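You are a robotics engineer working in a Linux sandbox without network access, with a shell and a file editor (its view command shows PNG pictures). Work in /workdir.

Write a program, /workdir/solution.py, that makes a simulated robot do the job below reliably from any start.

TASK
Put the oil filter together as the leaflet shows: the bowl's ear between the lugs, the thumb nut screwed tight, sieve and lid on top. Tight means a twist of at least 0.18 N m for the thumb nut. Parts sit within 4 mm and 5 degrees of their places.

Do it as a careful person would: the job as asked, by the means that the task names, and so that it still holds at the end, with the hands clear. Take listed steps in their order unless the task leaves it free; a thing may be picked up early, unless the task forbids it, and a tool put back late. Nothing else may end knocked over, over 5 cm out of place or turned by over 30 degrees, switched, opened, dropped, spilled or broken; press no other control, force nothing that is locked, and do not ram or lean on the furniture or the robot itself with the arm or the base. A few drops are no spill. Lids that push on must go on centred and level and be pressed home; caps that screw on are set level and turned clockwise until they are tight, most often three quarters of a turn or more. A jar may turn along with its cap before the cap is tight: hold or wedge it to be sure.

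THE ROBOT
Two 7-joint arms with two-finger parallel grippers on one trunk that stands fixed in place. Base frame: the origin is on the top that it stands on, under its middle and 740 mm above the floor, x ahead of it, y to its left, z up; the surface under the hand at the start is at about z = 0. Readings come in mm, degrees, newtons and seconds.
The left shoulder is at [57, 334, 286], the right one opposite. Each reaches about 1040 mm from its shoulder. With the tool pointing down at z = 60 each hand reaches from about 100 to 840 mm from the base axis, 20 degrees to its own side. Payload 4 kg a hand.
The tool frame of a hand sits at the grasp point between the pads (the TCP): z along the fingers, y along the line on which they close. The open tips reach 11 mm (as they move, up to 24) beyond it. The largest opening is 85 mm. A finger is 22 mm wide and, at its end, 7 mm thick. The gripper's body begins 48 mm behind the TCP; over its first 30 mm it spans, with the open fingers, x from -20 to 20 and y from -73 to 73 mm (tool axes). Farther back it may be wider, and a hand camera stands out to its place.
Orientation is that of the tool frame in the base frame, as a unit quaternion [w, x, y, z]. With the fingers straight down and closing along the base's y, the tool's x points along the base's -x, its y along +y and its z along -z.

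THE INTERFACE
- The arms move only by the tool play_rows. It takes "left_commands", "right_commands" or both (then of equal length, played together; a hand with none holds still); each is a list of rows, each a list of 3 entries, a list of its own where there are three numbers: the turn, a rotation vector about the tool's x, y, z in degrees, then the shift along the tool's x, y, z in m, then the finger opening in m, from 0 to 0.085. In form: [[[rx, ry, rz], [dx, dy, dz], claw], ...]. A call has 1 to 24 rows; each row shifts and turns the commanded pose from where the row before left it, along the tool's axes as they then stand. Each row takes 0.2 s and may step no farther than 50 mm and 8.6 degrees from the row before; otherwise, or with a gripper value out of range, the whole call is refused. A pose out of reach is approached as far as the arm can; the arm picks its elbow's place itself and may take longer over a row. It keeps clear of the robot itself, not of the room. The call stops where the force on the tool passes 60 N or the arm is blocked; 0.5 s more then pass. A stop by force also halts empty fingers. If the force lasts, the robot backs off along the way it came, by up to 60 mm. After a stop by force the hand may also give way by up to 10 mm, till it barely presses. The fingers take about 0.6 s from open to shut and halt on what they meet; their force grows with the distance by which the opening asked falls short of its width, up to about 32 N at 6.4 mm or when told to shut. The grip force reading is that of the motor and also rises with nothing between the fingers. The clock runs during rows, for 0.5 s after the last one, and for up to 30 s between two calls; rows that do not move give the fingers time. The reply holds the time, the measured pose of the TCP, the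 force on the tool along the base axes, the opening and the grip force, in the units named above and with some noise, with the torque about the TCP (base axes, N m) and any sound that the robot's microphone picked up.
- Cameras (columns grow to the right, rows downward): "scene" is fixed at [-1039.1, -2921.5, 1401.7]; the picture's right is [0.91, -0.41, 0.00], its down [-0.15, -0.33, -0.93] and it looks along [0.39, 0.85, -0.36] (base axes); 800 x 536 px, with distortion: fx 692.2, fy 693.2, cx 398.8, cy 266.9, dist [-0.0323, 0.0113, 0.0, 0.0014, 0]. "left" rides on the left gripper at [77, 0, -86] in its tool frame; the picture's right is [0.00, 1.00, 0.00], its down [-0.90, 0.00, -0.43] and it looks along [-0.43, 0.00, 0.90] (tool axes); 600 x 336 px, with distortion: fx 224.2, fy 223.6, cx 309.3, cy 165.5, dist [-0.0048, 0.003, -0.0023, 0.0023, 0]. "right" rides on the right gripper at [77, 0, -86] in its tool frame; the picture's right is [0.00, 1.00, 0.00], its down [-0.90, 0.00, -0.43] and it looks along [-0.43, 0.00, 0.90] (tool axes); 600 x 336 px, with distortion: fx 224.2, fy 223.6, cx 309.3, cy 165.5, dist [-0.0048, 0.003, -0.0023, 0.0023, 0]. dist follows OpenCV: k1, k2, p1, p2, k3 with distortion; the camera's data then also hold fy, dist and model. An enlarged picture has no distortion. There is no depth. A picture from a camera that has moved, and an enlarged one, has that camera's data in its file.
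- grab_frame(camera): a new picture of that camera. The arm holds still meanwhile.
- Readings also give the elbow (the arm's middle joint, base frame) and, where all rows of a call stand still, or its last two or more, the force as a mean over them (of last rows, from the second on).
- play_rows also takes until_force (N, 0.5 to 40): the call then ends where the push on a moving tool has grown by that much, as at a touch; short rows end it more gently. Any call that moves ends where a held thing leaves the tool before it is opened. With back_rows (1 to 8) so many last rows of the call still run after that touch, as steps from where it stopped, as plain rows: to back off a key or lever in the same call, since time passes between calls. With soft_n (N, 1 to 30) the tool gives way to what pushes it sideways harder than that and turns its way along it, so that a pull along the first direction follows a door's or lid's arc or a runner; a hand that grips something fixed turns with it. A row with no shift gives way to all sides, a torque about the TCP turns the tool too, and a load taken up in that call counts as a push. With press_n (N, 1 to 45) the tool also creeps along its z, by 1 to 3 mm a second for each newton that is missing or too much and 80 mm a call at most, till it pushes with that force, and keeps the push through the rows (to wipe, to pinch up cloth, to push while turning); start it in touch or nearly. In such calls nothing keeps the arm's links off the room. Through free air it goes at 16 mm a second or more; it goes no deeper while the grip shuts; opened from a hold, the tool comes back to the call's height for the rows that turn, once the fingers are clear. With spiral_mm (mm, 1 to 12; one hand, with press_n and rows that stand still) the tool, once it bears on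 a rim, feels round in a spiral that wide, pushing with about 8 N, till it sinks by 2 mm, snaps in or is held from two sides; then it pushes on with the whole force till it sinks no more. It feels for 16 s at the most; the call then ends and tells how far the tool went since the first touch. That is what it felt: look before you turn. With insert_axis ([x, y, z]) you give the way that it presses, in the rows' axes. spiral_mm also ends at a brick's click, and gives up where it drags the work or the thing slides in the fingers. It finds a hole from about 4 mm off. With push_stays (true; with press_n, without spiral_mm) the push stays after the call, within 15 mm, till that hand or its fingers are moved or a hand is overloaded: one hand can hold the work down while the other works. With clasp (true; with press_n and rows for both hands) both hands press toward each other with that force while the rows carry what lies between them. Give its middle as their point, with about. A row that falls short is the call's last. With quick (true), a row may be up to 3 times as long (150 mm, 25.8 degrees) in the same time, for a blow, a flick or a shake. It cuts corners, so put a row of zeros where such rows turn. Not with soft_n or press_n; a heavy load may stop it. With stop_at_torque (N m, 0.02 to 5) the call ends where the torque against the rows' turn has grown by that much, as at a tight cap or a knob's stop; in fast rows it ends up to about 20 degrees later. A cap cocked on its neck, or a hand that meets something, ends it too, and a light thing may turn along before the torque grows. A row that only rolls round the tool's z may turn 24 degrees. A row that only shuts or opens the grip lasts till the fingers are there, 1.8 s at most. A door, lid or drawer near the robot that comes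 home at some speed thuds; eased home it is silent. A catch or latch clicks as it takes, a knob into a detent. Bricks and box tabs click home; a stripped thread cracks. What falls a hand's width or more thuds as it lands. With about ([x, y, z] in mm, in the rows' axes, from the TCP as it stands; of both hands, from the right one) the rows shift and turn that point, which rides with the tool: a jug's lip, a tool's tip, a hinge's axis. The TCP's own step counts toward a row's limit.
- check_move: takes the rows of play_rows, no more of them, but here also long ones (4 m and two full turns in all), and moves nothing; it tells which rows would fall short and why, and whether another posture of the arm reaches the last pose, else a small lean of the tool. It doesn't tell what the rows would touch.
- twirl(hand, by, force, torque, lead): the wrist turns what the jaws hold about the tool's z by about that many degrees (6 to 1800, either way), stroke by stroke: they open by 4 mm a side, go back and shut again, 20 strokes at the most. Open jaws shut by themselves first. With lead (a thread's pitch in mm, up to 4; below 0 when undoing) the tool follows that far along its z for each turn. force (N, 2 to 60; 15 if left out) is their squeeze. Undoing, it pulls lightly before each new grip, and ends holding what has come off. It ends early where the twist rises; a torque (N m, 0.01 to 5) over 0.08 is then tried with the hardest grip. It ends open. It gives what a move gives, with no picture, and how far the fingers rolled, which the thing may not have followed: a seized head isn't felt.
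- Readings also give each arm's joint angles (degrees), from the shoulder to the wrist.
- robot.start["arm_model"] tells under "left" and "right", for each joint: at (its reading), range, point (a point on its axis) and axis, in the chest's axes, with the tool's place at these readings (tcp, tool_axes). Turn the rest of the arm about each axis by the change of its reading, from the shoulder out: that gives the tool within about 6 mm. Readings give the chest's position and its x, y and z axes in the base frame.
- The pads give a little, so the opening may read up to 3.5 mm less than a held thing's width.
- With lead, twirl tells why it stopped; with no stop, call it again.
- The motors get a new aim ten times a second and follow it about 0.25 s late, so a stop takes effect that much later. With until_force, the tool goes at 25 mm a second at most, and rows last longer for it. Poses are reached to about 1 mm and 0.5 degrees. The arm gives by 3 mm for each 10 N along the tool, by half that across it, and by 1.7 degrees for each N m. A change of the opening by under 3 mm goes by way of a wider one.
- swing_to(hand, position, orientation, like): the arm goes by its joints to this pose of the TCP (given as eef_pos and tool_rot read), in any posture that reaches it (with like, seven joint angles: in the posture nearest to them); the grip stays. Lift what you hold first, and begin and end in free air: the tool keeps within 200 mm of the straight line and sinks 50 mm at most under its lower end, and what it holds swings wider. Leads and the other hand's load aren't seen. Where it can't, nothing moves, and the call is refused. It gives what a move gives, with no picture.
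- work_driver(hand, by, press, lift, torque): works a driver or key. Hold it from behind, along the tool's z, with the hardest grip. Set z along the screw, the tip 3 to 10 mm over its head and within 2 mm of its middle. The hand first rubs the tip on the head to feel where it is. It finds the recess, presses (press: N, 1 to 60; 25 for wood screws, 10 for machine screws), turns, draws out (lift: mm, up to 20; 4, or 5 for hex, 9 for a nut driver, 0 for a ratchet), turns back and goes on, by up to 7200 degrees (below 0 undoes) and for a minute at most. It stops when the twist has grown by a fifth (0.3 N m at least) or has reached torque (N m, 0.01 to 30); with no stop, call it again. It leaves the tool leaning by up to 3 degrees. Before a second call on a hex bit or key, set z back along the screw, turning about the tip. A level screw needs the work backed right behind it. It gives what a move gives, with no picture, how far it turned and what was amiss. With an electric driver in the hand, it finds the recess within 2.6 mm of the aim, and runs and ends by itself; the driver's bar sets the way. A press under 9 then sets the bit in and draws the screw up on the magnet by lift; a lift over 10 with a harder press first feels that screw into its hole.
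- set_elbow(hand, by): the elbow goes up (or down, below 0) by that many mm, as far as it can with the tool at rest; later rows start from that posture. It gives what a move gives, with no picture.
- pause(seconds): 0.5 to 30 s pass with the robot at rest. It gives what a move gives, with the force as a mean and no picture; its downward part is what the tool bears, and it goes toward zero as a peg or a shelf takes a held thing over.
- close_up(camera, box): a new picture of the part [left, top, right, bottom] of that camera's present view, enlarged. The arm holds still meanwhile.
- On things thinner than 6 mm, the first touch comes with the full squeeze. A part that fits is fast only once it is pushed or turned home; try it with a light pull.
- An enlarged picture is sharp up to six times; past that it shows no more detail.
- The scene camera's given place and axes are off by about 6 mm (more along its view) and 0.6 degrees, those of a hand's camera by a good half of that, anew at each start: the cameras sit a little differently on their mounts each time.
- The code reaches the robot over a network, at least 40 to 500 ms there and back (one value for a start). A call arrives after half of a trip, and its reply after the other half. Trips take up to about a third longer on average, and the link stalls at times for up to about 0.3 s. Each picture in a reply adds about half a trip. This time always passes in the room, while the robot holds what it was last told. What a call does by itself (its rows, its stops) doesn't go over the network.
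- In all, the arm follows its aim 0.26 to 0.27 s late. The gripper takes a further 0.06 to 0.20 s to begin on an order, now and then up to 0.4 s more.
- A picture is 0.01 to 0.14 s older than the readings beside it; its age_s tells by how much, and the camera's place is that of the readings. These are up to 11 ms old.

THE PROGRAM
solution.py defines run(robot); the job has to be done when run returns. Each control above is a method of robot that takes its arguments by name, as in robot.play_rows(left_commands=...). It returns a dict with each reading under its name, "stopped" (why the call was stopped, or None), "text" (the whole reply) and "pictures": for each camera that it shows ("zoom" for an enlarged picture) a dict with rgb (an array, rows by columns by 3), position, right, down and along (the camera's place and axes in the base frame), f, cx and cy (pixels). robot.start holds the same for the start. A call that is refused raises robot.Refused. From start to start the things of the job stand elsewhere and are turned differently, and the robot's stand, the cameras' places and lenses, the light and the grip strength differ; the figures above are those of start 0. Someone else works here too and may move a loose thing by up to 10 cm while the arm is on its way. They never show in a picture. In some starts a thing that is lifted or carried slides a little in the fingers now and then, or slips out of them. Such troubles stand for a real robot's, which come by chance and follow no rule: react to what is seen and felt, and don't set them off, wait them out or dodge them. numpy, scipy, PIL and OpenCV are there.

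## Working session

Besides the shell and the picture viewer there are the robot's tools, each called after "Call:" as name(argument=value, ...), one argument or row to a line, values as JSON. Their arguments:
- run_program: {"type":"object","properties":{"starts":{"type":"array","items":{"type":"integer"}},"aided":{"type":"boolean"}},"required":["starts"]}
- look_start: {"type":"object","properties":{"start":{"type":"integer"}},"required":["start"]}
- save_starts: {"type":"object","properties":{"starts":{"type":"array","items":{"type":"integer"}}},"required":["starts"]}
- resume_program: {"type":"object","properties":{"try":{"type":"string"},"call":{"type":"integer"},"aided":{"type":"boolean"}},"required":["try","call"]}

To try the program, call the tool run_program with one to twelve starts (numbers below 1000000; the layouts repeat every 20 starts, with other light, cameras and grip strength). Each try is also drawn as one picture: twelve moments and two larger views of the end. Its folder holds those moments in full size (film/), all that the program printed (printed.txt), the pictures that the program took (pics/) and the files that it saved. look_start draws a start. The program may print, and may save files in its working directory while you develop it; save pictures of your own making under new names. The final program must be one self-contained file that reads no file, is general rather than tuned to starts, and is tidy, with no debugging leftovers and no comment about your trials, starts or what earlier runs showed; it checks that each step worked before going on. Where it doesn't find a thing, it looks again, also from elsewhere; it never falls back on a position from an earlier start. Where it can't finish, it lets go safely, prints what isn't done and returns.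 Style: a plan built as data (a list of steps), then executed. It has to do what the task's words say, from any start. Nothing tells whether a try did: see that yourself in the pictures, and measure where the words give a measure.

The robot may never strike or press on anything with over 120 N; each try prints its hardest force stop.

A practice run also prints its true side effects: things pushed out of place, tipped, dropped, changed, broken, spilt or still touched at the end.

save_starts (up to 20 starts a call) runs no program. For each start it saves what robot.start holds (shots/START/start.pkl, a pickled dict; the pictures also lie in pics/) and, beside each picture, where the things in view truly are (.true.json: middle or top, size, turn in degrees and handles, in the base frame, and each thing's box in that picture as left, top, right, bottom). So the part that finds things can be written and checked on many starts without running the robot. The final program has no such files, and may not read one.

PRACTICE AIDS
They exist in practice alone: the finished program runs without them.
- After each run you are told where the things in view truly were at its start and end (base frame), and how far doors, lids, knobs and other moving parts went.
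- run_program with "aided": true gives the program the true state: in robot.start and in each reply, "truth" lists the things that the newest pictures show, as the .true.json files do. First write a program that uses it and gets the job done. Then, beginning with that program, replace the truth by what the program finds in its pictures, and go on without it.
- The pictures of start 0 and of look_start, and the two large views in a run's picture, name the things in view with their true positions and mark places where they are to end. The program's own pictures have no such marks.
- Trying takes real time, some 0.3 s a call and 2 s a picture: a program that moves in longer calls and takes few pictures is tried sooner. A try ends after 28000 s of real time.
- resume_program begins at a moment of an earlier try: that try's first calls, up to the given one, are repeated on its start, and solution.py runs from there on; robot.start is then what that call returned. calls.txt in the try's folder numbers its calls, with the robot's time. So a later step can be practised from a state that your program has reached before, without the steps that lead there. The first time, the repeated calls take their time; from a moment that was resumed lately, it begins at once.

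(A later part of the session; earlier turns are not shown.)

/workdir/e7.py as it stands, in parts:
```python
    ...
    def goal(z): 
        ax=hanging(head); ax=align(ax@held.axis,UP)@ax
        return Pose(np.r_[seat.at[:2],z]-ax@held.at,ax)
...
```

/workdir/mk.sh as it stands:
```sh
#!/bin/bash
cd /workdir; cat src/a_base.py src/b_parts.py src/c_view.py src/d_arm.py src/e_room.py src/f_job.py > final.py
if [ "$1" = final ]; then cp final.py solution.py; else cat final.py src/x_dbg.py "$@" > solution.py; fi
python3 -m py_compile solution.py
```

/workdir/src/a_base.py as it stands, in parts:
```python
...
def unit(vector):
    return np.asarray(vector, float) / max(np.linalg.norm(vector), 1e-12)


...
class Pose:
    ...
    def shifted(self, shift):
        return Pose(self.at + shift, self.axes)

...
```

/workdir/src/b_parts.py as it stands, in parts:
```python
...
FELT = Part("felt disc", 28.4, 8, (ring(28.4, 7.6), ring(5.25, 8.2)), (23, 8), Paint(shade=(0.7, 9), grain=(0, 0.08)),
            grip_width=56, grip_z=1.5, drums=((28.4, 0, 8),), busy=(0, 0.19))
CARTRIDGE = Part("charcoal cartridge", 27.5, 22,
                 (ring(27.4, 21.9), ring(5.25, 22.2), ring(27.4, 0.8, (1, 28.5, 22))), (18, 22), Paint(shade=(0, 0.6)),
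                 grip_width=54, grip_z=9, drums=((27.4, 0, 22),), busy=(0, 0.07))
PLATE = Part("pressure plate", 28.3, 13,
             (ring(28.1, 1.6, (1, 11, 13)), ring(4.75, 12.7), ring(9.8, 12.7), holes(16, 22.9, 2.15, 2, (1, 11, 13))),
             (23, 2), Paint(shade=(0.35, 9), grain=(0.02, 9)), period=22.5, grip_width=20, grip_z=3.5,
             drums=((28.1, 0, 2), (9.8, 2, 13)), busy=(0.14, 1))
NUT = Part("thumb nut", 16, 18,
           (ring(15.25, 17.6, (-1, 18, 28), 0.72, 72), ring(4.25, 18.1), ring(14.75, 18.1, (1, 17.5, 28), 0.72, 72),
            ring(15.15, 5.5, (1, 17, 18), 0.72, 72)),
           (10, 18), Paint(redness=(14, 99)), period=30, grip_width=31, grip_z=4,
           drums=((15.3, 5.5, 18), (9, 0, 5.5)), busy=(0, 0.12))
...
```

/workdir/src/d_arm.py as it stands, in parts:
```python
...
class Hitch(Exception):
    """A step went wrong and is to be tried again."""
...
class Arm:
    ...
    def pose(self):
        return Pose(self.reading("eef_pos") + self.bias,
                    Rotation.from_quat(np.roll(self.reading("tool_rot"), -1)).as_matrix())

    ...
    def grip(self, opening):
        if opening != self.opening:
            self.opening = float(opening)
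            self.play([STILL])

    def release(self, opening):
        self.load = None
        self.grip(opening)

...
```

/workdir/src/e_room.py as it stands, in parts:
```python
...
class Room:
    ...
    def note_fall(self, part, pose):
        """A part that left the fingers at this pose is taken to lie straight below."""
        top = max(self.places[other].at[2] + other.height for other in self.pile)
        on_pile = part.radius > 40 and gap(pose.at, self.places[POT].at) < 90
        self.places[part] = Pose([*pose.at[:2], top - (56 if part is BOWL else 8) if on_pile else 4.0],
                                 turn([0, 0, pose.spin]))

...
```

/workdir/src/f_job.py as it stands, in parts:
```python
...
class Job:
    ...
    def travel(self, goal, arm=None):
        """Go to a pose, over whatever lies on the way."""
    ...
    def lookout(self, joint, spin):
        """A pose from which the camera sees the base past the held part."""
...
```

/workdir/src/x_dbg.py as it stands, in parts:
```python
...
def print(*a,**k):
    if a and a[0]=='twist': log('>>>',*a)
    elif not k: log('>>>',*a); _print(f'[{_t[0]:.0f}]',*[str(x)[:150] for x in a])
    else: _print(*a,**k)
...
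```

```bash
cd /workdir && sed -n 1,340p src/f_job.py
```

```text
# ----------------------------------------------------------------------- job

@dataclass(frozen=True)
class Joint:
    """How a part goes onto its base."""
    part: Part
    base: Part
    seat: float          # its height over the base's underside, once in place
    entry: float         # its height over the seat when it first meets its guide
    press: float = 0.0   # the force with which it is pressed home


# Where to look from: hand, place on the table, distance and lean.
STATIONS = (("right", (430, -130), 450, 25), ("right", (190, -130), 480, 0),
            ("left", (430, 380), 450, 25), ("left", (190, 380), 480, 0),
            ("right", (330, 100), 420, 25), ("right", (560, -250), 400, 25), ("right", (300, -330), 400, 10),
            ("left", (160, 100), 420, 10), ("left", (520, 560), 420, 25), ("left", (320, 600), 420, 15))
# Views of the lid from which a camera's mount is found: roll, lean, distance, and angles aside and up.
MOUNT_VIEWS = ((-120, 0, 280, 0, 15), (-45, 0, 310, -30, 20), (0, -15, 310, 0, 15), (0, 20, 270, 0, 0),
               (45, 0, 310, 30, 20), (120, 0, 280, 0, 15))
# Where the middle of a fallen part may be: in the bowl, and on the table round a guess.
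IN_BOWL = np.array([point for point in np.mgrid[-44:45:4, -44:45:4, 35:71:5].reshape(3, -1).T
                    if np.hypot(*point[:2]) < 46], float)
NEARBY = np.mgrid[-21:22:3.5, -21:22:3.5, 0:41:5].reshape(3, -1).T
GOOD_SUPPORT = 0.55
APPROACH_SLACK, RELEASE_SLACK = 12.0, 8.0  # by how much the fingers open beyond a part's width
THREADED = 12.0                            # how far a part is to be on its guide before it is let go
TWIST_AIM, TWIST_LEAST = 0.30, 0.24        # N m as read; tight is 0.18, the rest allows for the noise


def upright(part, hold):
    """A hold with the part's own turn left out, unless that turn matters."""
    if part.marker is not None:
        return hold
    return Pose(hold.at, align(-UP, hold.axis) @ hanging(0))


class Job:
    def __init__(self, robot):
        readings = dict(robot.start)
        self.room = Room()
        self.arms = {side: Arm(robot, side, readings, self.room) for side in SHOULDERS}
        self.arm = self.arms["right"]  # the one at work; the other one rests
        self.failed_grasps = []
        self.disturbed = set()         # parts that the fingers have been at, and that may lie any way up

    # ------------------------------------------------------------- moving

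    def travel(self, goal, arm=None):
        """Go to a pose, over whatever lies on the way."""
        arm = arm or self.arm
        arm.lift_elbow()
        outline = arm.outline()
        poses = round_posts(arm.course(goal), outline)
        heights = np.array([pose.at[2] + self.room.headway(pose.place(outline), arm.load) for pose in poses])
        heights = np.minimum(np.maximum.accumulate(heights), np.maximum.accumulate(heights[::-1])[::-1])
        heights = np.max([heights, np.r_[heights[1:], 0], np.r_[0, heights[:-1]]], axis=0)
        arm.move(*[pose.raised(height - pose.at[2]) for pose, height in zip(poses, heights)], goal)

    def rest(self, arm):
        if np.linalg.norm(arm.pose.at - arm.rest.at) > 30:
            self.travel(arm.rest, arm)
        if arm.wound_up:
            arm.unwind()

    def use(self, arm):
        for other in self.arms.values():
            if other is not arm or other.wound_up:
                self.rest(other)
        self.arm = arm

    def cost(self, arm, pose, outline, skip=(), ample=15.0):
        strain = arm.strain(pose)
        return strain + self.room.crowding(pose.place(outline), skip, ample) if strain < np.inf else strain

    def cheapest(self, arm, options, outline, skip=(), ample=15.0):
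        """The best of (pose, cost) options once strain and crowding are added; (None, inf) if none will do."""
        best = (None, np.inf)
        for pose, cost in sorted(options, key=lambda option: option[1]):
            if cost < best[1]:
                best = min(best, (pose, cost + self.cost(arm, pose, outline, skip, ample)), key=lambda plan: plan[1])
        return best

    def vantage(self, arm, point, distance, roll=None, lean=15, aside=0, up=10):
        """The best pose from which to see a point, near the roll and lean asked for, and its cost."""
        roll = arm.roll(arm.pose) if roll is None else roll
        options = [(facing(point, distance + farther, arm.outward(point) + turned, leant, aside, up),
                    abs(turned - roll) / 90 + abs(leant - lean) / 20 + farther / 40)
                   for turned in range(-150, 151, 15) for leant in {lean, -15, 0, 15, 25} for farther in (0, 60)]
        return self.cheapest(arm, options, hand_points(85), ample=50)

    def face(self, point, distance, **wishes):
        """Bring a camera to see the point: the working arm's, unless the other one does it far better."""
        plans = [(*self.vantage(arm, point, distance, **wishes), arm) for arm in self.arms.values()]
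        pose, _, arm = min(plans, key=lambda plan: plan[1] + 3 * (plan[2] is not self.arm))
        if pose is None:
            raise Hitch("no camera can be brought to look there")
        self.use(arm)
        arm.grip(85)
        self.travel(pose)

    # ------------------------------------------------------------- seeing

    def view_of(self, part, pose, margin=25.0):
        return self.arm.look(pose.place([0, 0, part.height]), part.radius + margin + 25 * (part.marker is not None))

    def locate(self, view, part, guess, doubt, expected=True):
        """The pose of a standing part, if the picture shows it near the guess; else None.

        Its paint has to agree too, unless the part is expected there and its edges are beyond doubt.
        """
        tilt = 2.0 if part in self.room.pile else 9.0 if part.drums or part in self.disturbed else 4.0
        fit = fit_part(view, part, guess, [doubt, doubt, min(doubt, 6), tilt, tilt])
        if fit.support < GOOD_SUPPORT or fit.seen < 0.35:
            return None
        if not (expected and fit.support > 0.8 or painted_as(view, part, fit.pose.at[None], fit.pose.axes[None])[0]):
            return None
        if fit.pose.tilt < 2.5:
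            fit = fit_part(view, part, fit.pose.levelled(part.height), [0.5, 0.5, 1, 0, 0])
        if part.marker is not None:
            turned = fit_spin(view, part, fit.pose)
            if turned.support > 0.4 and turned.seen > 0.5:
                return turned.pose
        return fit.pose

    def examine(self, part, middles):
        """The pose of a small part that may lie any way up near one of these points, or None."""
        point, views = middles.mean(0), []
        for roll in (-120, -40, 40, 120):
            self.face(point, 225, roll=roll, lean=0)
            view = self.arm.look(point, 62)
            if gap(point, self.room.places[BOWL].at) < 10:
                for other in self.room.pile:
                    view.hide_edges(other, self.room.places[other])
            else:
                self.room.mask(view, skip=[part, LID])
            if view.sees(view.project(middles)).mean() > 0.6:
                views.append(view)
            if len(views) == 3:
                break
        return fit_any_way(views, part, middles) if len(views) > 1 else None

    def confirm(self, part, guess, score):
        """The part's pose if a closer look bears the guess out, else None."""
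        if part.drums and part in self.disturbed:
            return self.examine(part, guess.at + NEARBY) if score > 0.12 else None
        return self.locate(self.view_of(part, guess), part, guess, 6, expected=False) if score > 0.25 else None

    def spot(self, parts):
        """Look for the parts from where the hand is; returns those that are still missing."""
        view, missing = self.arm.look(), []
        self.room.leaflet = self.room.leaflet or fit_leaflet(view)
        aloft = {part: pose.at[2] for part, pose in self.room.places.items()
                 if part in parts and pose.at[2] > 25 and not part.drums}
        self.room.mask(view, skip=[*parts, *(self.room.pile if aloft else ()), *([LID] if self.disturbed else ())])
        for part in parts:
            heights = {aloft[part]} if part in self.room.pile[1:] else {aloft.get(part, 4.0), 4.0}
            guesses = [guess for height in heights for guess in likely_places(view, part, height)]
            for guess, score in sorted(guesses, key=lambda guess: -guess[1]):
                pose = self.confirm(part, guess, score)
                if pose:
                    self.room.put(part, pose)
                    view.hide_part(part, pose)
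                    break
            else:
                missing.append(part)
        return missing

    def search(self, parts):
        """Find the parts: near their last places first, then all over the table."""
        for part in [part for part in parts if part in self.room.places]:
            for roll in (-60, 60):
                if part in parts:
                    self.face(self.room.places[part].at, 380, roll=roll)
                    parts = self.spot(parts)
        for side, place, distance, lean in STATIONS:
            if not parts and self.room.leaflet:
                break
            self.use(self.arms[side])
            self.arm.grip(85)
            self.travel(facing(np.r_[place, 0.0], distance, 0, lean))
            parts = self.spot(parts)
        if parts or not self.room.leaflet:
            raise Hitch("can't find the " + ", ".join([part.name for part in parts] or ["leaflet"]))

    def study(self, part, distance=210, **wishes):
        """Look at a part from close by and note its pose; returns the picture."""
        for _ in range(3):
            guess = self.room.places[part]
            self.face(guess.place([0, 0, part.height]), distance + part.radius, **wishes)
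            view = self.view_of(part, guess, margin=35)
            pose = self.locate(view, part, guess, 6)
            if pose:
                self.room.put(part, pose)
                return view
            self.search([part])
        raise Hitch(f"can't make out the {part.name}")

    def calibrate(self, side):
        """Find how a hand's camera sits on its mount, from several views of the lid."""
        arm, sightings = self.arms[side], []
        self.use(arm)
        guess = self.room.places[LID]
        for roll, lean, distance, aside, up in MOUNT_VIEWS:
            pose = self.vantage(arm, guess.raised(10).at, distance, roll, lean, aside, up)[0]
            if pose:
                self.travel(pose)
                view = arm.look(guess.raised(10).at, 80)
                fit = fit_part(view, LID, guess, [8, 8, 8, 2, 2])
                if fit.support > 0.7 and fit.seen > 0.6:
                    sightings.append((view, fit.pose))
        mount, miss = fit_mount(sightings, LID.edges[0]) if len(sightings) >= 5 else (None, np.inf)
        if miss > 1.2:
            self.search([LID])
            raise Hitch("the views of the lid don't agree")
        arm.mount = mount
        self.room.put(LID, self.locate(sightings[-1][0], LID, guess, 6) or guess)

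    # ------------------------------------------------------------ picking

    def seat(self, joint, height=0.0):
        """The pose of a part at this height over its seat."""
        return self.room.places[joint.base].raised(joint.seat + height)

    def best_spin(self, arm, joint, hold, roll=None):
        """The part's turn on its base that suits the hand best, and its cost."""
        part = joint.part
        outline, best = hand_points(part.grip_width + RELEASE_SLACK), (0, np.inf)
        for spin in [0] if part.marker is not None else range(0, 360, 15):
            low, high = (self.seat(joint, height).spun(spin) @ hold.inverse()
                         for height in (max(joint.entry - THREADED, 0), joint.entry + 70))
            cost = 0 if roll is None else abs(arm.roll(low) - roll) / 150
            if cost < best[1]:
                cost += self.cost(arm, low, outline, [part], ample=6) + self.cost(arm, high, outline, [part], ample=40)
                best = (spin, cost) if cost < best[1] else best
        return best

    def grasps(self, part):
        """All the ways of taking a part as it lies, each with a cost for what is unhandy in it."""
        pose = self.room.places[part]
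        for heading in range(0, 360, 15):
            for lean in (0, 10, -10, 20, -20, 30):
                axes = align(UP, pose.axis) @ hanging(heading, lean)
                for side in (-1, 1) if part.grip_radius else (0,):
                    tips = (pose.place([0, 0, part.grip_z + 9 * abs(np.sin(np.radians(lean)))])
                            + side * part.grip_radius * axes[:, 1])
                    grasp = Pose(tips - tip_reach(part.grip_width) * axes[:, 2], axes)
                    cost = abs(lean) / 6 + 30 * abs(axes[2, 1])  # closing uphill would topple a part that leans
                    if part.marker is not None:
                        ear = grasp.local(pose.place([85, 0, 0]))
                        cost += np.hypot(ear[0] - 65, ear[1]) / 50
                    yield grasp, cost + 2 * self.failures(part, grasp)

    def failures(self, part, grasp):
        """How often a grasp like this one has failed."""
        return sum(failed is part and angle_between(grasp.axes[:, 0], other.axes[:, 0]) < 40
                   for failed, other in self.failed_grasps)

    def plan_grasp(self, joint, view=None):
        """The arm and the grasp that are best for taking the part and for setting it in place."""
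        part, pose = joint.part, self.room.places[joint.part]
        outline, placing = hand_points(part.grip_width + APPROACH_SLACK), {}
        ground = pose.at[2] - part.radius * np.sin(np.radians(pose.tilt))
        best = (None, None, np.inf)
        for arm in sorted(self.arms.values(), key=lambda arm: gap(arm.shoulder, pose.at)):
            for grasp, cost in sorted(self.grasps(part), key=lambda option: option[1]):
                cost += (0.3 + 1.5 * bool(view)) * (arm is not self.arm) + gap(arm.shoulder, pose.at) / 500
                if cost >= best[2] or grasp.place(outline)[:, 2].min() < ground:
                    continue
                cost += abs(arm.roll(grasp)) / 300 + self.cost(arm, grasp, outline, [part])
                if cost < best[2]:
                    cost += arm.strain(grasp.raised(90))
                    cost += 40 * clutter(view, part, grasp) if view and part.grip_z < 8 else 0
                if cost < best[2]:
                    hold = upright(part, grasp.inverse() @ pose)
                    key = (arm, *np.round(hold.at), *np.round(hold.axes[0], 2))
                    if key not in placing:
                        placing[key] = self.best_spin(arm, joint, hold)[1]
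                    best = min(best, (arm, grasp, cost + placing[key]), key=lambda plan: plan[2])
        if best[0] is None:
            raise Hitch(f"no hand can get at the {part.name}")
        return best[:2]

    def check_hold(self):
        """Find how the part sits in the fingers."""
        arm, part = self.arm, self.arm.load
        view = self.view_of(part, arm.pose @ arm.hold, margin=12)
        guess = view.tool @ arm.hold
        frame = align(-view.tool.axis, guess.axis) @ view.tool.axes
        for doubt in (1, 3):
            fit = fit_part(view, part, guess, [2 * doubt, 0.7 * doubt, 2 * doubt, 1.5, 3 * doubt], frame)
            if fit.support > GOOD_SUPPORT:
                break
        if fit.support < 0.4:
            raise Hitch(f"the {part.name} doesn't sit right in the fingers")
        pose = fit.pose
        if part.marker is not None:
            turned = fit_spin(view, part, pose, within=12)
            pose = turned.pose if turned.support > 0.45 and turned.seen > 0.4 else pose
        arm.hold = upright(part, view.tool.inverse() @ pose)

    def hover(self, joint):
        """Bring a hand over the part and look once more; returns the grasp."""
        part = joint.part
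        self.use(min(self.arms.values(), key=lambda arm: gap(arm.shoulder, self.room.places[part].at)
                     + 100 * (arm is not self.arm)))
        view = self.study(part)
        view.hide_part(part, self.room.places[part])
        for _ in range(3):
            arm, grasp = self.plan_grasp(joint, view)
            before = self.room.places[part]
            self.use(arm)
            arm.grip(85)
            self.travel(grasp.raised(part.height - part.grip_z + 45))
            pose = self.locate(self.view_of(part, before), part, before, 2)
            if pose is None or gap(pose.at, before.at) > 6:
                raise Hitch(f"the {part.name} is no longer where it was")
            self.room.put(part, pose)
            if angle_between(pose.axis, before.axis) < 6:
                break
        return Pose(pose.at, align(before.axis, pose.axis)) @ grasp.shifted(-before.at)

    def take(self, part, grasp, width):
        """Come down on the part with the fingers ajar, close them on this width and lift it a little."""
        arm = self.arm
        self.disturbed.add(part)
        self.failed_grasps.append((part, grasp))
        if arm.feel(grasp):
            if arm.pose.at[2] - grasp.at[2] > 4:
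                raise Hitch(f"the fingers met something beside the {part.name}")
            arm.move(arm.pose.raised(2.5 + tip_reach(width) - tip_reach(arm.opening)))
        arm.grip(0)
        if not -min(4, width / 2) < arm.width - width < 4:
            raise Hitch(f"the fingers missed the {part.name}")
        self.failed_grasps.pop()
        arm.load, arm.hold = part, arm.pose.inverse() @ self.room.places[part]
        arm.move(arm.pose.raised(20), step=10)

    def pick(self, joint):
        grasp, part = self.hover(joint), joint.part
```

```bash
cd /workdir && sed -n 341,670p src/f_job.py; cat src/x_dbg.py; cat lg.sh
```

```text
        self.arm.grip(part.grip_width + APPROACH_SLACK)
        self.arm.move(grasp.raised(part.height - part.grip_z + 10))
        self.take(part, grasp, part.grip_width)
        self.check_hold()

    # ------------------------------------------------------------ placing

    def over_seat(self, joint, spin, height):
        """The tool pose that holds the part at this height over its seat."""
        return self.seat(joint, height).spun(spin) @ self.arm.hold.inverse()

    def lookout(self, joint, spin):
        """A pose from which the camera sees the base past the held part."""
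        arm, part, base = self.arm, joint.part, joint.base
        over = self.over_seat(joint, spin, base.height + (34 if base is POT else 22) - joint.seat)
        middle, options = self.seat(joint).at, []
        for side in [0] if part.radius < 40 else [np.sign(arm.hold.at[1])] if part.grip_radius else [-1, 1]:
            for turned in range(-120, 121, 20):
                for higher in (0, 50):
                    aside = over.shifted(side * 135 * level(bearing(over.axes[:, 1])) - middle)
                    options.append((Pose(middle + higher * UP).spun(turned) @ aside, abs(turned) / 40 + higher / 100))
        pose, _ = self.cheapest(arm, options, arm.outline(), [part], ample=20)
        if pose is None:
            raise Hitch(f"there is no room to look past the {part.name}")
        return pose

    def sight_base(self, joint, spin):
        """Carry the part to its base, and find the base anew."""
        arm, base = self.arm, joint.base
        for _ in range(4):
            guess = self.room.places[base]
            self.travel(self.lookout(joint, spin))
            self.check_hold()
            view = self.view_of(base, guess, margin=15)
            view.hide_part(joint.part, view.tool @ arm.hold)
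            pose = self.locate(view, base, guess, 4)
            if pose:
                self.room.put(base, pose)
                return
            view = arm.look()
            view.hide_part(joint.part, view.tool @ arm.hold)
            places = [place for place, score in likely_places(view, base, guess.at[2])
                      if score > 0.12 and gap(place.at, guess.at) < 150]
            if places:
                self.room.put(base, Pose(places[0].at, guess.axes))
        raise Hitch(f"can't see the {base.name} past the {joint.part.name}")

    def line_up(self, joint, spin):
        """Hold the part just over its guide."""
        arm, height = self.arm, joint.entry + 5
        if joint.part.radius > 40:
            self.travel(self.over_seat(joint, spin, joint.entry + 20))
        for _ in range(3):
            arm.move(self.over_seat(joint, spin, max(height, (arm.pose @ arm.hold).at[2] - self.seat(joint).at[2])))
            if arm.feel(self.over_seat(joint, spin, height), step=5):
                raise Hitch(f"the {joint.part.name} met something on its way down")
            if joint.part.radius < 40:
                view = self.view_of(joint.base, self.room.places[joint.base], margin=8)
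                view.hide_part(joint.part, view.tool @ arm.hold)
                pose = self.locate(view, joint.base, self.room.places[joint.base], 1.5)
                if pose is None:
                    raise Hitch(f"the {joint.base.name} is no longer where it was")
                self.room.put(joint.base, pose)
            self.check_hold()
            goal = self.over_seat(joint, spin, height)
            if gap(arm.pose.at, goal.at) < 1.5:
                break
        arm.move(goal)

    def insert(self, joint, spin):
        """Lower the part onto its guide, as far as the fingers can go; returns whether it went on."""
        arm, part = self.arm, joint.part
        lowest = -4.0
        if joint.entry > 20:
            hand = self.room.places[BOWL].local(
                self.over_seat(joint, spin, 0).place(hand_points(part.grip_width + RELEASE_SLACK)))
            too_wide = hand[np.hypot(hand[:, 0], hand[:, 1]) > BOWL.tubes[0][0] - 3]
            lowest = np.clip(BOWL.height + 2 - too_wide[:, 2].min(), lowest, joint.entry - THREADED)

        def is_on():
            return (arm.pose @ arm.hold).at[2] - self.seat(joint).at[2] < max(lowest, 0) + 2.5

        arm.feel(self.over_seat(joint, spin, lowest), step=1.5)
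        if part is not BOWL and not is_on():
            arm.play([STILL] * 3, press_n=8, spiral_mm=3.5)
            sunk = self.over_seat(joint, spin, lowest).at[2] - arm.pose.at[2]
            if sunk > 1:
                arm.move(arm.pose.raised(sunk))
            if part is NUT:
                self.check_hold()
        return is_on()

    def place(self, joint):
        arm, part = self.arm, joint.part
        spin, cost = self.best_spin(arm, joint, arm.hold, 130 if part is NUT else arm.roll(arm.pose))
        if cost == np.inf:
            raise Hitch(f"the {part.name} can't be set in place as it is held")
        for _ in range(3):
            self.sight_base(joint, spin)
            self.line_up(joint, spin)
            if self.insert(joint, spin):
                break
            arm.move(self.over_seat(joint, spin, joint.entry + 10), step=10)
        else:
            raise Hitch(f"the {part.name} won't go on")
        if joint.press:
            arm.play([STILL] * 5, press_n=joint.press)
        if part is NUT:
            self.stroke((arm.pose @ arm.hold).at)
        arm.release(part.grip_width + RELEASE_SLACK)
        self.room.places[part] = self.seat(joint)
        arm.move(arm.pose.raised(45), step=15)

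    def sits(self, joint):
        """Whether the part is seen in its place."""
        part = joint.part
        if part.drums:
            return any(shows_face(self.study(BOWL, distance=170, roll=roll, lean=0), part, self.seat(joint))
                       for roll in (None, -70, 70))
        self.study(part)
        pose, seat = self.room.places[part], self.seat(joint)
        return (abs(pose.at[2] - seat.at[2]) < 3 and pose.tilt < 2.5
                and (part.marker is None or abs(wrap(pose.spin - seat.spin)) < 8))

    def assemble(self, joint):
        part = joint.part
        if not (part in self.disturbed and self.recover(joint)):
            self.pick(joint)
            self.place(joint)
            if not self.sits(joint):
                raise Hitch(f"the {part.name} isn't in its place")
        self.disturbed.discard(part)
        self.room.add_to_pile(part)

    # ------------------------------------------------------ after a mishap

    def rim_grasps(self, part):
        """The ways of taking a small part by its rim, however it lies; those that help to right it cost less."""
        pose, (radius, low, high) = self.room.places[part], part.drums[0]
        outline = hand_points(2 * radius)
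        ground = min(pose.place(ring(reach, z)[:, :3])[:, 2].min() for reach, *ends in part.drums for z in ends)
        for angle in range(0, 360, 15):
            across = align(UP, pose.axis) @ level(bearing(pose.axis) + angle)
            for lean in range(-60, 61, 10) if abs(across[2]) < 0.2 else ():
                axes = align(level(bearing(across)), across) @ hanging(bearing(across) + 90, lean)
                nearest = pose.place([0, 0, (low + high) / 2]) - (high - low) / 2 * abs(pose.axis @ axes[:, 2]) * axes[:, 2]
                for depth, shift in product((2.5, 5, 10), (0, -4, 4, -8, 8)):
                    grasp = Pose(nearest + axes @ [shift, 0, depth - tip_reach(2 * radius)], axes)
                    if grasp.place(outline)[:, 2].min() > ground + 1:
                        yield grasp, (angle_between(-grasp.axis, pose.axis) / 20 + 8 / depth + abs(shift) / 8
                                      + 10 * abs(across[2]) + 2 * self.failures(part, grasp))

    def set_upright(self, part):
        """Take a small part that lies askew or in the bowl, and put it on the table as upright as can be."""
        width, options = 2 * part.drums[0][0], list(self.rim_grasps(part))
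        outline = np.vstack([hand_points(width), hand_points(width + RELEASE_SLACK)])
        plans = [(*self.cheapest(arm, options, outline, [part], ample=6), arm) for arm in self.arms.values()]
        grasp, _, arm = min(plans, key=lambda plan: plan[1] + (plan[2] is not self.arm))
        if grasp is None:
            raise Hitch(f"no hand can get at the {part.name} as it lies")
        self.use(arm)
        arm.grip(width + RELEASE_SLACK)
        self.travel(grasp.raised(part.radius + 15))
        self.take(part, grasp, width)
        self.let_go()

    def recover(self, joint):
        """Find a part after a hitch; returns whether it is in its place. If not, it is left fit to be picked."""
        part = joint.part
        for _ in range(4):
            pose, near = None, gap(self.room.places[part].at, self.seat(joint).at) < 110
            if not part.drums:
                return near and self.sits(joint)
            if near:
                self.study(BOWL)
                pose = self.examine(part, self.room.places[BOWL].place(IN_BOWL))
                if np.linalg.norm(pose.at - self.seat(joint).at) < 4.5 if pose else self.sits(joint):
                    self.room.put(part, self.seat(joint))
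                    return True
            if pose:
                self.room.put(part, pose)
            else:
                self.search([part])
            if self.room.places[part].at[2] < 30 and self.room.places[part].tilt < 15:
                self.disturbed.discard(part)
                return False
            self.set_upright(part)
        raise Hitch(f"the {part.name} won't stand upright")

    # ----------------------------------------------------------- screwing

    def stroke(self, axis):
        """Turn the held nut clockwise till the wrist nears its stop; returns why it stopped sooner, or None."""
        arm, start = self.arm, self.arm.pose
        goals = [Pose(axis).spun(-turned) @ start.shifted(-axis) for turned in np.arange(8, arm.roll(start) + 136, 8)]
        return arm.follow(goals, press_n=8, stop_at_torque=0.12)

    def snug(self):
        """Turn the seated nut on in small steps; returns the greatest twist that the wrist felt."""
        arm, twist = self.arm, 0.0
        for _ in range(int(min(arm.roll(arm.pose) + 150, 80) // 4)):
            arm.play([([0, 0, 2], np.zeros(3))] * 2 + [STILL] * 2, press_n=8)
            twist = max(twist, arm.reading("wrist_torque")[2])
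            if twist > TWIST_AIM:
                break
        return twist

    def tighten(self):
        self.study(BOWL)
        top = self.room.places[BOWL].place([0, 0, 77.5])
        self.use(min(self.arms.values(),
                     key=lambda arm: arm.strain(Pose(top, hanging(arm.outward(top)))) + 0.5 * (arm is not self.arm)))
        arm = self.arm
        arm.grip(NUT.grip_width + APPROACH_SLACK)
        self.travel(Pose(top + 40 * UP, hanging(arm.outward(top) + 135)))
        bowl = self.locate(self.view_of(BOWL, self.room.places[BOWL], margin=0), BOWL, self.room.places[BOWL], 2)
        if bowl is None:
            raise Hitch("the bowl is no longer where it was")
        self.room.put(BOWL, bowl)
        grasp = Pose([*bowl.at[:2], top[2]], arm.pose.axes)
        if arm.feel(grasp, step=4):
            raise Hitch("the fingers met something on their way to the nut")
        twists = [0.0]
        for _ in range(14):
            arm.grip(0)
            if abs(arm.width - NUT.grip_width) > 3:
                raise Hitch("the fingers missed the nut")
            if self.stroke(arm.pose.at):
                twists.append(self.snug())
            arm.release(NUT.grip_width + APPROACH_SLACK)
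            if max(twists) > (TWIST_AIM if len(twists) < 3 else TWIST_LEAST):
                break
            back = 135 - arm.roll(arm.pose)
            arm.play([([0, 0, -back / (back // 24 + 1)], np.zeros(3))] * int(back // 24 + 1))
            arm.move(grasp)
        else:
            raise Hitch("the nut doesn't come tight")
        arm.move(arm.pose.raised(45), step=15)
        print(f"The nut was tightened to {max(twists):.2f} N m.")

    # ------------------------------------------------------------ the end

    def ways_down(self):
        """Tool poses that stand the held part on a free place of the table; the more upright, the less they cost."""
        arm, outline = self.arm, self.arm.outline()
        outline_margin = 12 * (outline[:, 2] < -30)  # only the part or the fingers may come near the table
        for home, lean, roll in product([arm.load, *self.room.pile[1:]], range(-70, 71, 10), range(-150, 151, 30)):
            spot = self.room.homes[home].at
            turned = Pose([0, 0, 0], hanging(arm.outward(spot) + roll, lean))
            part, heights = turned @ arm.hold, turned.place(outline)[:, 2] - outline_margin
            fall = heights[outline[:, 2] > 0].min() - heights.min()
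            yield (turned.shifted(spot - [*part.at[:2], heights.min()]),
                   part.tilt / 10 + abs(lean) / 40 + fall / 3 + abs(roll - arm.roll(arm.pose)) / 200
                   + gap(spot, arm.pose.at) / 300)

    def set_down(self):
        """Put the held part on the table, or down where it is if the way is blocked."""
        arm, part = self.arm, self.arm.load
        pose, _ = self.cheapest(arm, self.ways_down(), arm.outline(), [part], ample=30)
        if pose:
            with suppress(Hitch):
                self.travel(pose.raised(15))
        if arm.load:
            arm.feel(arm.pose.raised(-arm.pose.place(arm.outline())[:, 2].min() - 3), step=3)
            self.room.places[part] = arm.pose @ arm.hold

    def let_go(self):
        """Empty the hand and lift it out of the way."""
        arm = self.arm
        if arm.load:
            self.set_down()
        if arm.opening == 0:
            arm.release(min(arm.width + RELEASE_SLACK, 85))
        arm.move(arm.pose.raised(self.room.headway(arm.pose.place(arm.outline()), None)), step=15)

    def clear_hands(self):
        for arm in self.arms.values():
            self.rest(arm)


# ---------------------------------------------------------------------- plan

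PLAN = (
    ("find the lid", Job.search, [LID]),
    ("calibrate the left camera", Job.calibrate, "left"),
    ("calibrate the right camera", Job.calibrate, "right"),
    ("find the other parts", Job.search, PARTS[1:]),
    ("look at the pot", Job.study, POT),
    ("set the bowl in the pot, its ear between the lugs", Job.assemble, Joint(BOWL, POT, seat=44, entry=12)),
    ("put the felt disc on the stud", Job.assemble, Joint(FELT, BOWL, seat=4, entry=56)),
    ("put the cartridge on the stud", Job.assemble, Joint(CARTRIDGE, BOWL, seat=12, entry=48)),
    ("put the pressure plate on the stud", Job.assemble, Joint(PLATE, BOWL, seat=34, entry=26)),
    ("start the thumb nut on the stud", Job.assemble, Joint(NUT, BOWL, seat=54, entry=6)),
    ("screw the thumb nut tight", Job.tighten),
    ("set the sieve on the bowl", Job.assemble, Joint(SIEVE, BOWL, seat=70.5, entry=11.5)),
    ("put the lid on", Job.assemble, Joint(LID, SIEVE, seat=18, entry=8, press=12)),
    ("take the hands clear", Job.clear_hands),
)
TRIES = 8


def attempt(job, name, action, *arguments):
    """Carry out one step of the plan, afresh after each hitch; returns whether it worked."""
    for count in range(TRIES):
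        try:
            if count:
                job.let_go()
            action(job, *arguments)
            return True
        except Hitch as hitch:
            print(f"{name}: {hitch}")
    return False


def run(robot):
    job = Job(robot)
    for index, step in enumerate(PLAN):
        if not attempt(job, *step):
            with suppress(Hitch):
                job.let_go()
                job.clear_hands()
            print("Not done: " + "; ".join(name for name, *_ in PLAN[index:]))
            return
    print("The oil filter is put together.")


import pickle, time, traceback
np.set_printoptions(suppress=True,precision=2,linewidth=200)
_LOG=open('log.txt','w'); _N=[0]; _T={}; _t=[0]
def log(*a): print(*a,file=_LOG,flush=True)
_print=print
def print(*a,**k):
    if a and a[0]=='twist': log('>>>',*a)
    elif not k: log('>>>',*a); _print(f'[{_t[0]:.0f}]',*[str(x)[:150] for x in a])
    else: _print(*a,**k)
def true_pose(t):
    p={p.name:p for p in PARTS}[t['name']]; c=np.array(t['centre'],float); y=t['yaw']
    c=c-(12.2*level(y) if p is POT else 13.5*level(y) if p is BOWL else 0)-UP*(56 if p is POT else p.height/2)
    return Pose(c,turn([0,0,y]))
def show(f): return f'{f.pose.at.round(2)} tilt {f.pose.tilt:.1f} spin {f.pose.spin:.2f} sup {f.support:.2f} seen {f.seen:.2f}'
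_call=Arm.call
def call(self,name,**k):
    try: r=_call(self,name,**k)
    except Hitch as h: log('REFUSED',h); raise
    _N[0]+=1; _t[0]=r.get('t',_t[0])
    if r.get('pictures'):
        _T.clear(); _T.update({t['name']:t for t in r.get('truth') or []})
        for key,p in r['pictures'].items():
            p=dict(p); p['width']=self.width; p['mount']=self.mount.copy(); p['truth']=r.get('truth'); p['side']=self.side; p['hold']=None if not self.load else (self.load.name,self.hold.at,self.hold.axes)
            pickle.dump(p,open(f'p{_N[0]:03d}.pkl','wb'))
        log(f'  #{_N[0]} {self.side[0]} {name}')
        return r
    o={a:b for a,b in k.items() if 'commands' not in a}; n=sum(len(b) for a,b in k.items() if 'commands' in a)
    log(f'  #{_N[0]} {self.side[0]} {name[:4]} {n} {o or ""} t={r["t"]}',self.pose.at.round(1),f'roll {self.roll(self.pose):.0f} lean {180-self.pose.tilt:.1f} w',self.width,'F',self.reading('wrist_force'),'T',self.reading('wrist_torque'),'J',self.reading('joint angles').round().astype(int),'dE',int(np.linalg.norm(self.reading('elbow')-self.elbow(self.pose.place([0,0,-HAND])))),'' if not r['stopped'] else 'STOP '+r['stopped'][:130],r.get('heard') or '')
    if 'spiral_mm' in k or 'reach' in r['text'] or 'short' in r['text'] or 'sound' in r['text'] or 'hear' in r['text']: log('        text',[l for l in r['text'].split('\n') if not l.startswith(('left_','right_','t:','chest','truth'))][:4])
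    return r
Arm.call=call
_fp=fit_part
def fit_part(view,part,guess,spread,frame=np.eye(3)):
    f=_fp(view,part,guess,spread,frame); t=_T.get(part.name); e=''
    if t: e=f'err {(f.pose.place([0,0,part.height/2])-true_pose(t).raised(part.height/2).at).round(1)} ttilt {t["tilt"]} tyaw {t["yaw"]}'
    log('      fit',part.name,show(f),e); pickle.dump((_N[0],part.name,guess.at,guess.axes,spread,frame,f.pose.at,f.pose.axes,f.support,f.seen,view.free),_FITS); _FITS.flush(); return f
_FITS=open('fits.pkl','wb')
_fs=fit_spin
def fit_spin(view,part,pose,**k):
    f=_fs(view,part,pose,**k); log('      spin',part.name,f'{f.pose.spin:.2f} sup {f.support:.2f} seen {f.seen:.2f}'); return f
_fm=fit_mount
def fit_mount(*a):
    r=_fm(*a); log('      mount',r); return r
def _wrap(name):
    f=getattr(Job,name)
    def g(self,*a,**k):
        t=time.time(); log(f'{name}',*[getattr(getattr(x,'part',x),'name','') for x in a]); r=f(self,*a,**k)
        if name in('insert','sits','stroke','snug','recover'): log('   ->',name,r)
        if name=='plan_grasp': log('   ->',r[0].side,r[1].at,'roll',round(r[0].roll(r[1])),'lean',round(180-r[1].tilt),f'{time.time()-t:.1f}s')
        return r
    setattr(Job,name,g)
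for _n in 'search study hover plan_grasp pick place sight_base line_up insert sits stroke snug let_go recover examine set_upright set_down'.split(): _wrap(_n)

_follow=Arm.follow
def follow(self,goals,step=35.0,**o):
    r=_follow(self,goals,step,**o); m=self.pose.at-goals[-1].at
    if not r: log('        miss',m.round(1),turn_vector(self.pose.axes@goals[-1].axes.T).round(1))
    return r
Arm.follow=follow
_fa=fit_any_way
def fit_any_way(views,part,middles):
    t0=time.time(); p=_fa(views,part,middles); t=_T.get(part.name)
    log('      anyfit',part.name,len(views),None if not p else f'{p.place([0,0,part.height/2]).round(1)} tilt {p.tilt:.0f}','true',t and (t['centre'],t['tilt']),f'{time.time()-t0:.0f}s'); return p
#!/bin/bash
# lg.sh RUN 'from-pattern' N [occurrence]
f=$(ls -d /workdir/runs/$1*| head -1)/log.txt
n=$(grep -n -- "$2" $f | sed -n "${4:-1}p" | cut -d: -f1)
tail -n +$n $f | head -n $3 | sed -e "s/{'until_force': 5.0}/UF/; s/stopped in row/row/; s/ ttilt/ tt/; s/charcoal //; s/strainer //; s/pressure //; s/  */ /g" | cut -c1-150
```

```bash
cd /workdir && cat > src/y_drop.py <<'EOF'

# practice only: let go of one part near the pile, then let the program recover; ends after that part is in place
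class _End(Exception): pass
_sb=Job.sight_base; _D={}
_CHOICE=[FELT,CARTRIDGE,PLATE,NUT]; _RANGE=(6,75)
def sight_base(self,joint,spin):
    if not _D:
        rng=np.random.default_rng(int(abs(self.arms['left'].lens['f'])*1000)+int(self.arms['left'].lens['rgb'].sum())%1000)
        _D.update(part=_CHOICE[rng.integers(len(_CHOICE))],d=rng.uniform(*_RANGE))
    if joint.part is not _D['part'] or _D.get('done'): return _sb(self,joint,spin)
    _D['done']=1
    arm=self.arm; goal=self.lookout(joint,spin); back=unit((arm.pose.at-goal.at)*[1,1,0])
    self.travel(goal.shifted(back*_D['d'])); pose=arm.pose@arm.hold
    arm.release(joint.part.grip_width+6); arm.grip(0)
    self.room.note_fall(joint.part,pose)
    print('DROP',joint.part.name,round(_D['d']),'call',_N[0])
    raise Hitch('dropped on purpose')
Job.sight_base=sight_base
_as=Job.assemble
def assemble(self,joint):
    _as(self,joint)
    if _D.get('done'): print('RECOVERED',joint.part.name); raise _End
PLAN=tuple((n,assemble if a is _as else a,*r) for n,a,*r in PLAN)
_run=run
def run(robot):
    try: _run(robot)
    except _End: pass
EOF
./mk.sh src/y_drop.py
```

```text
(no output)
```

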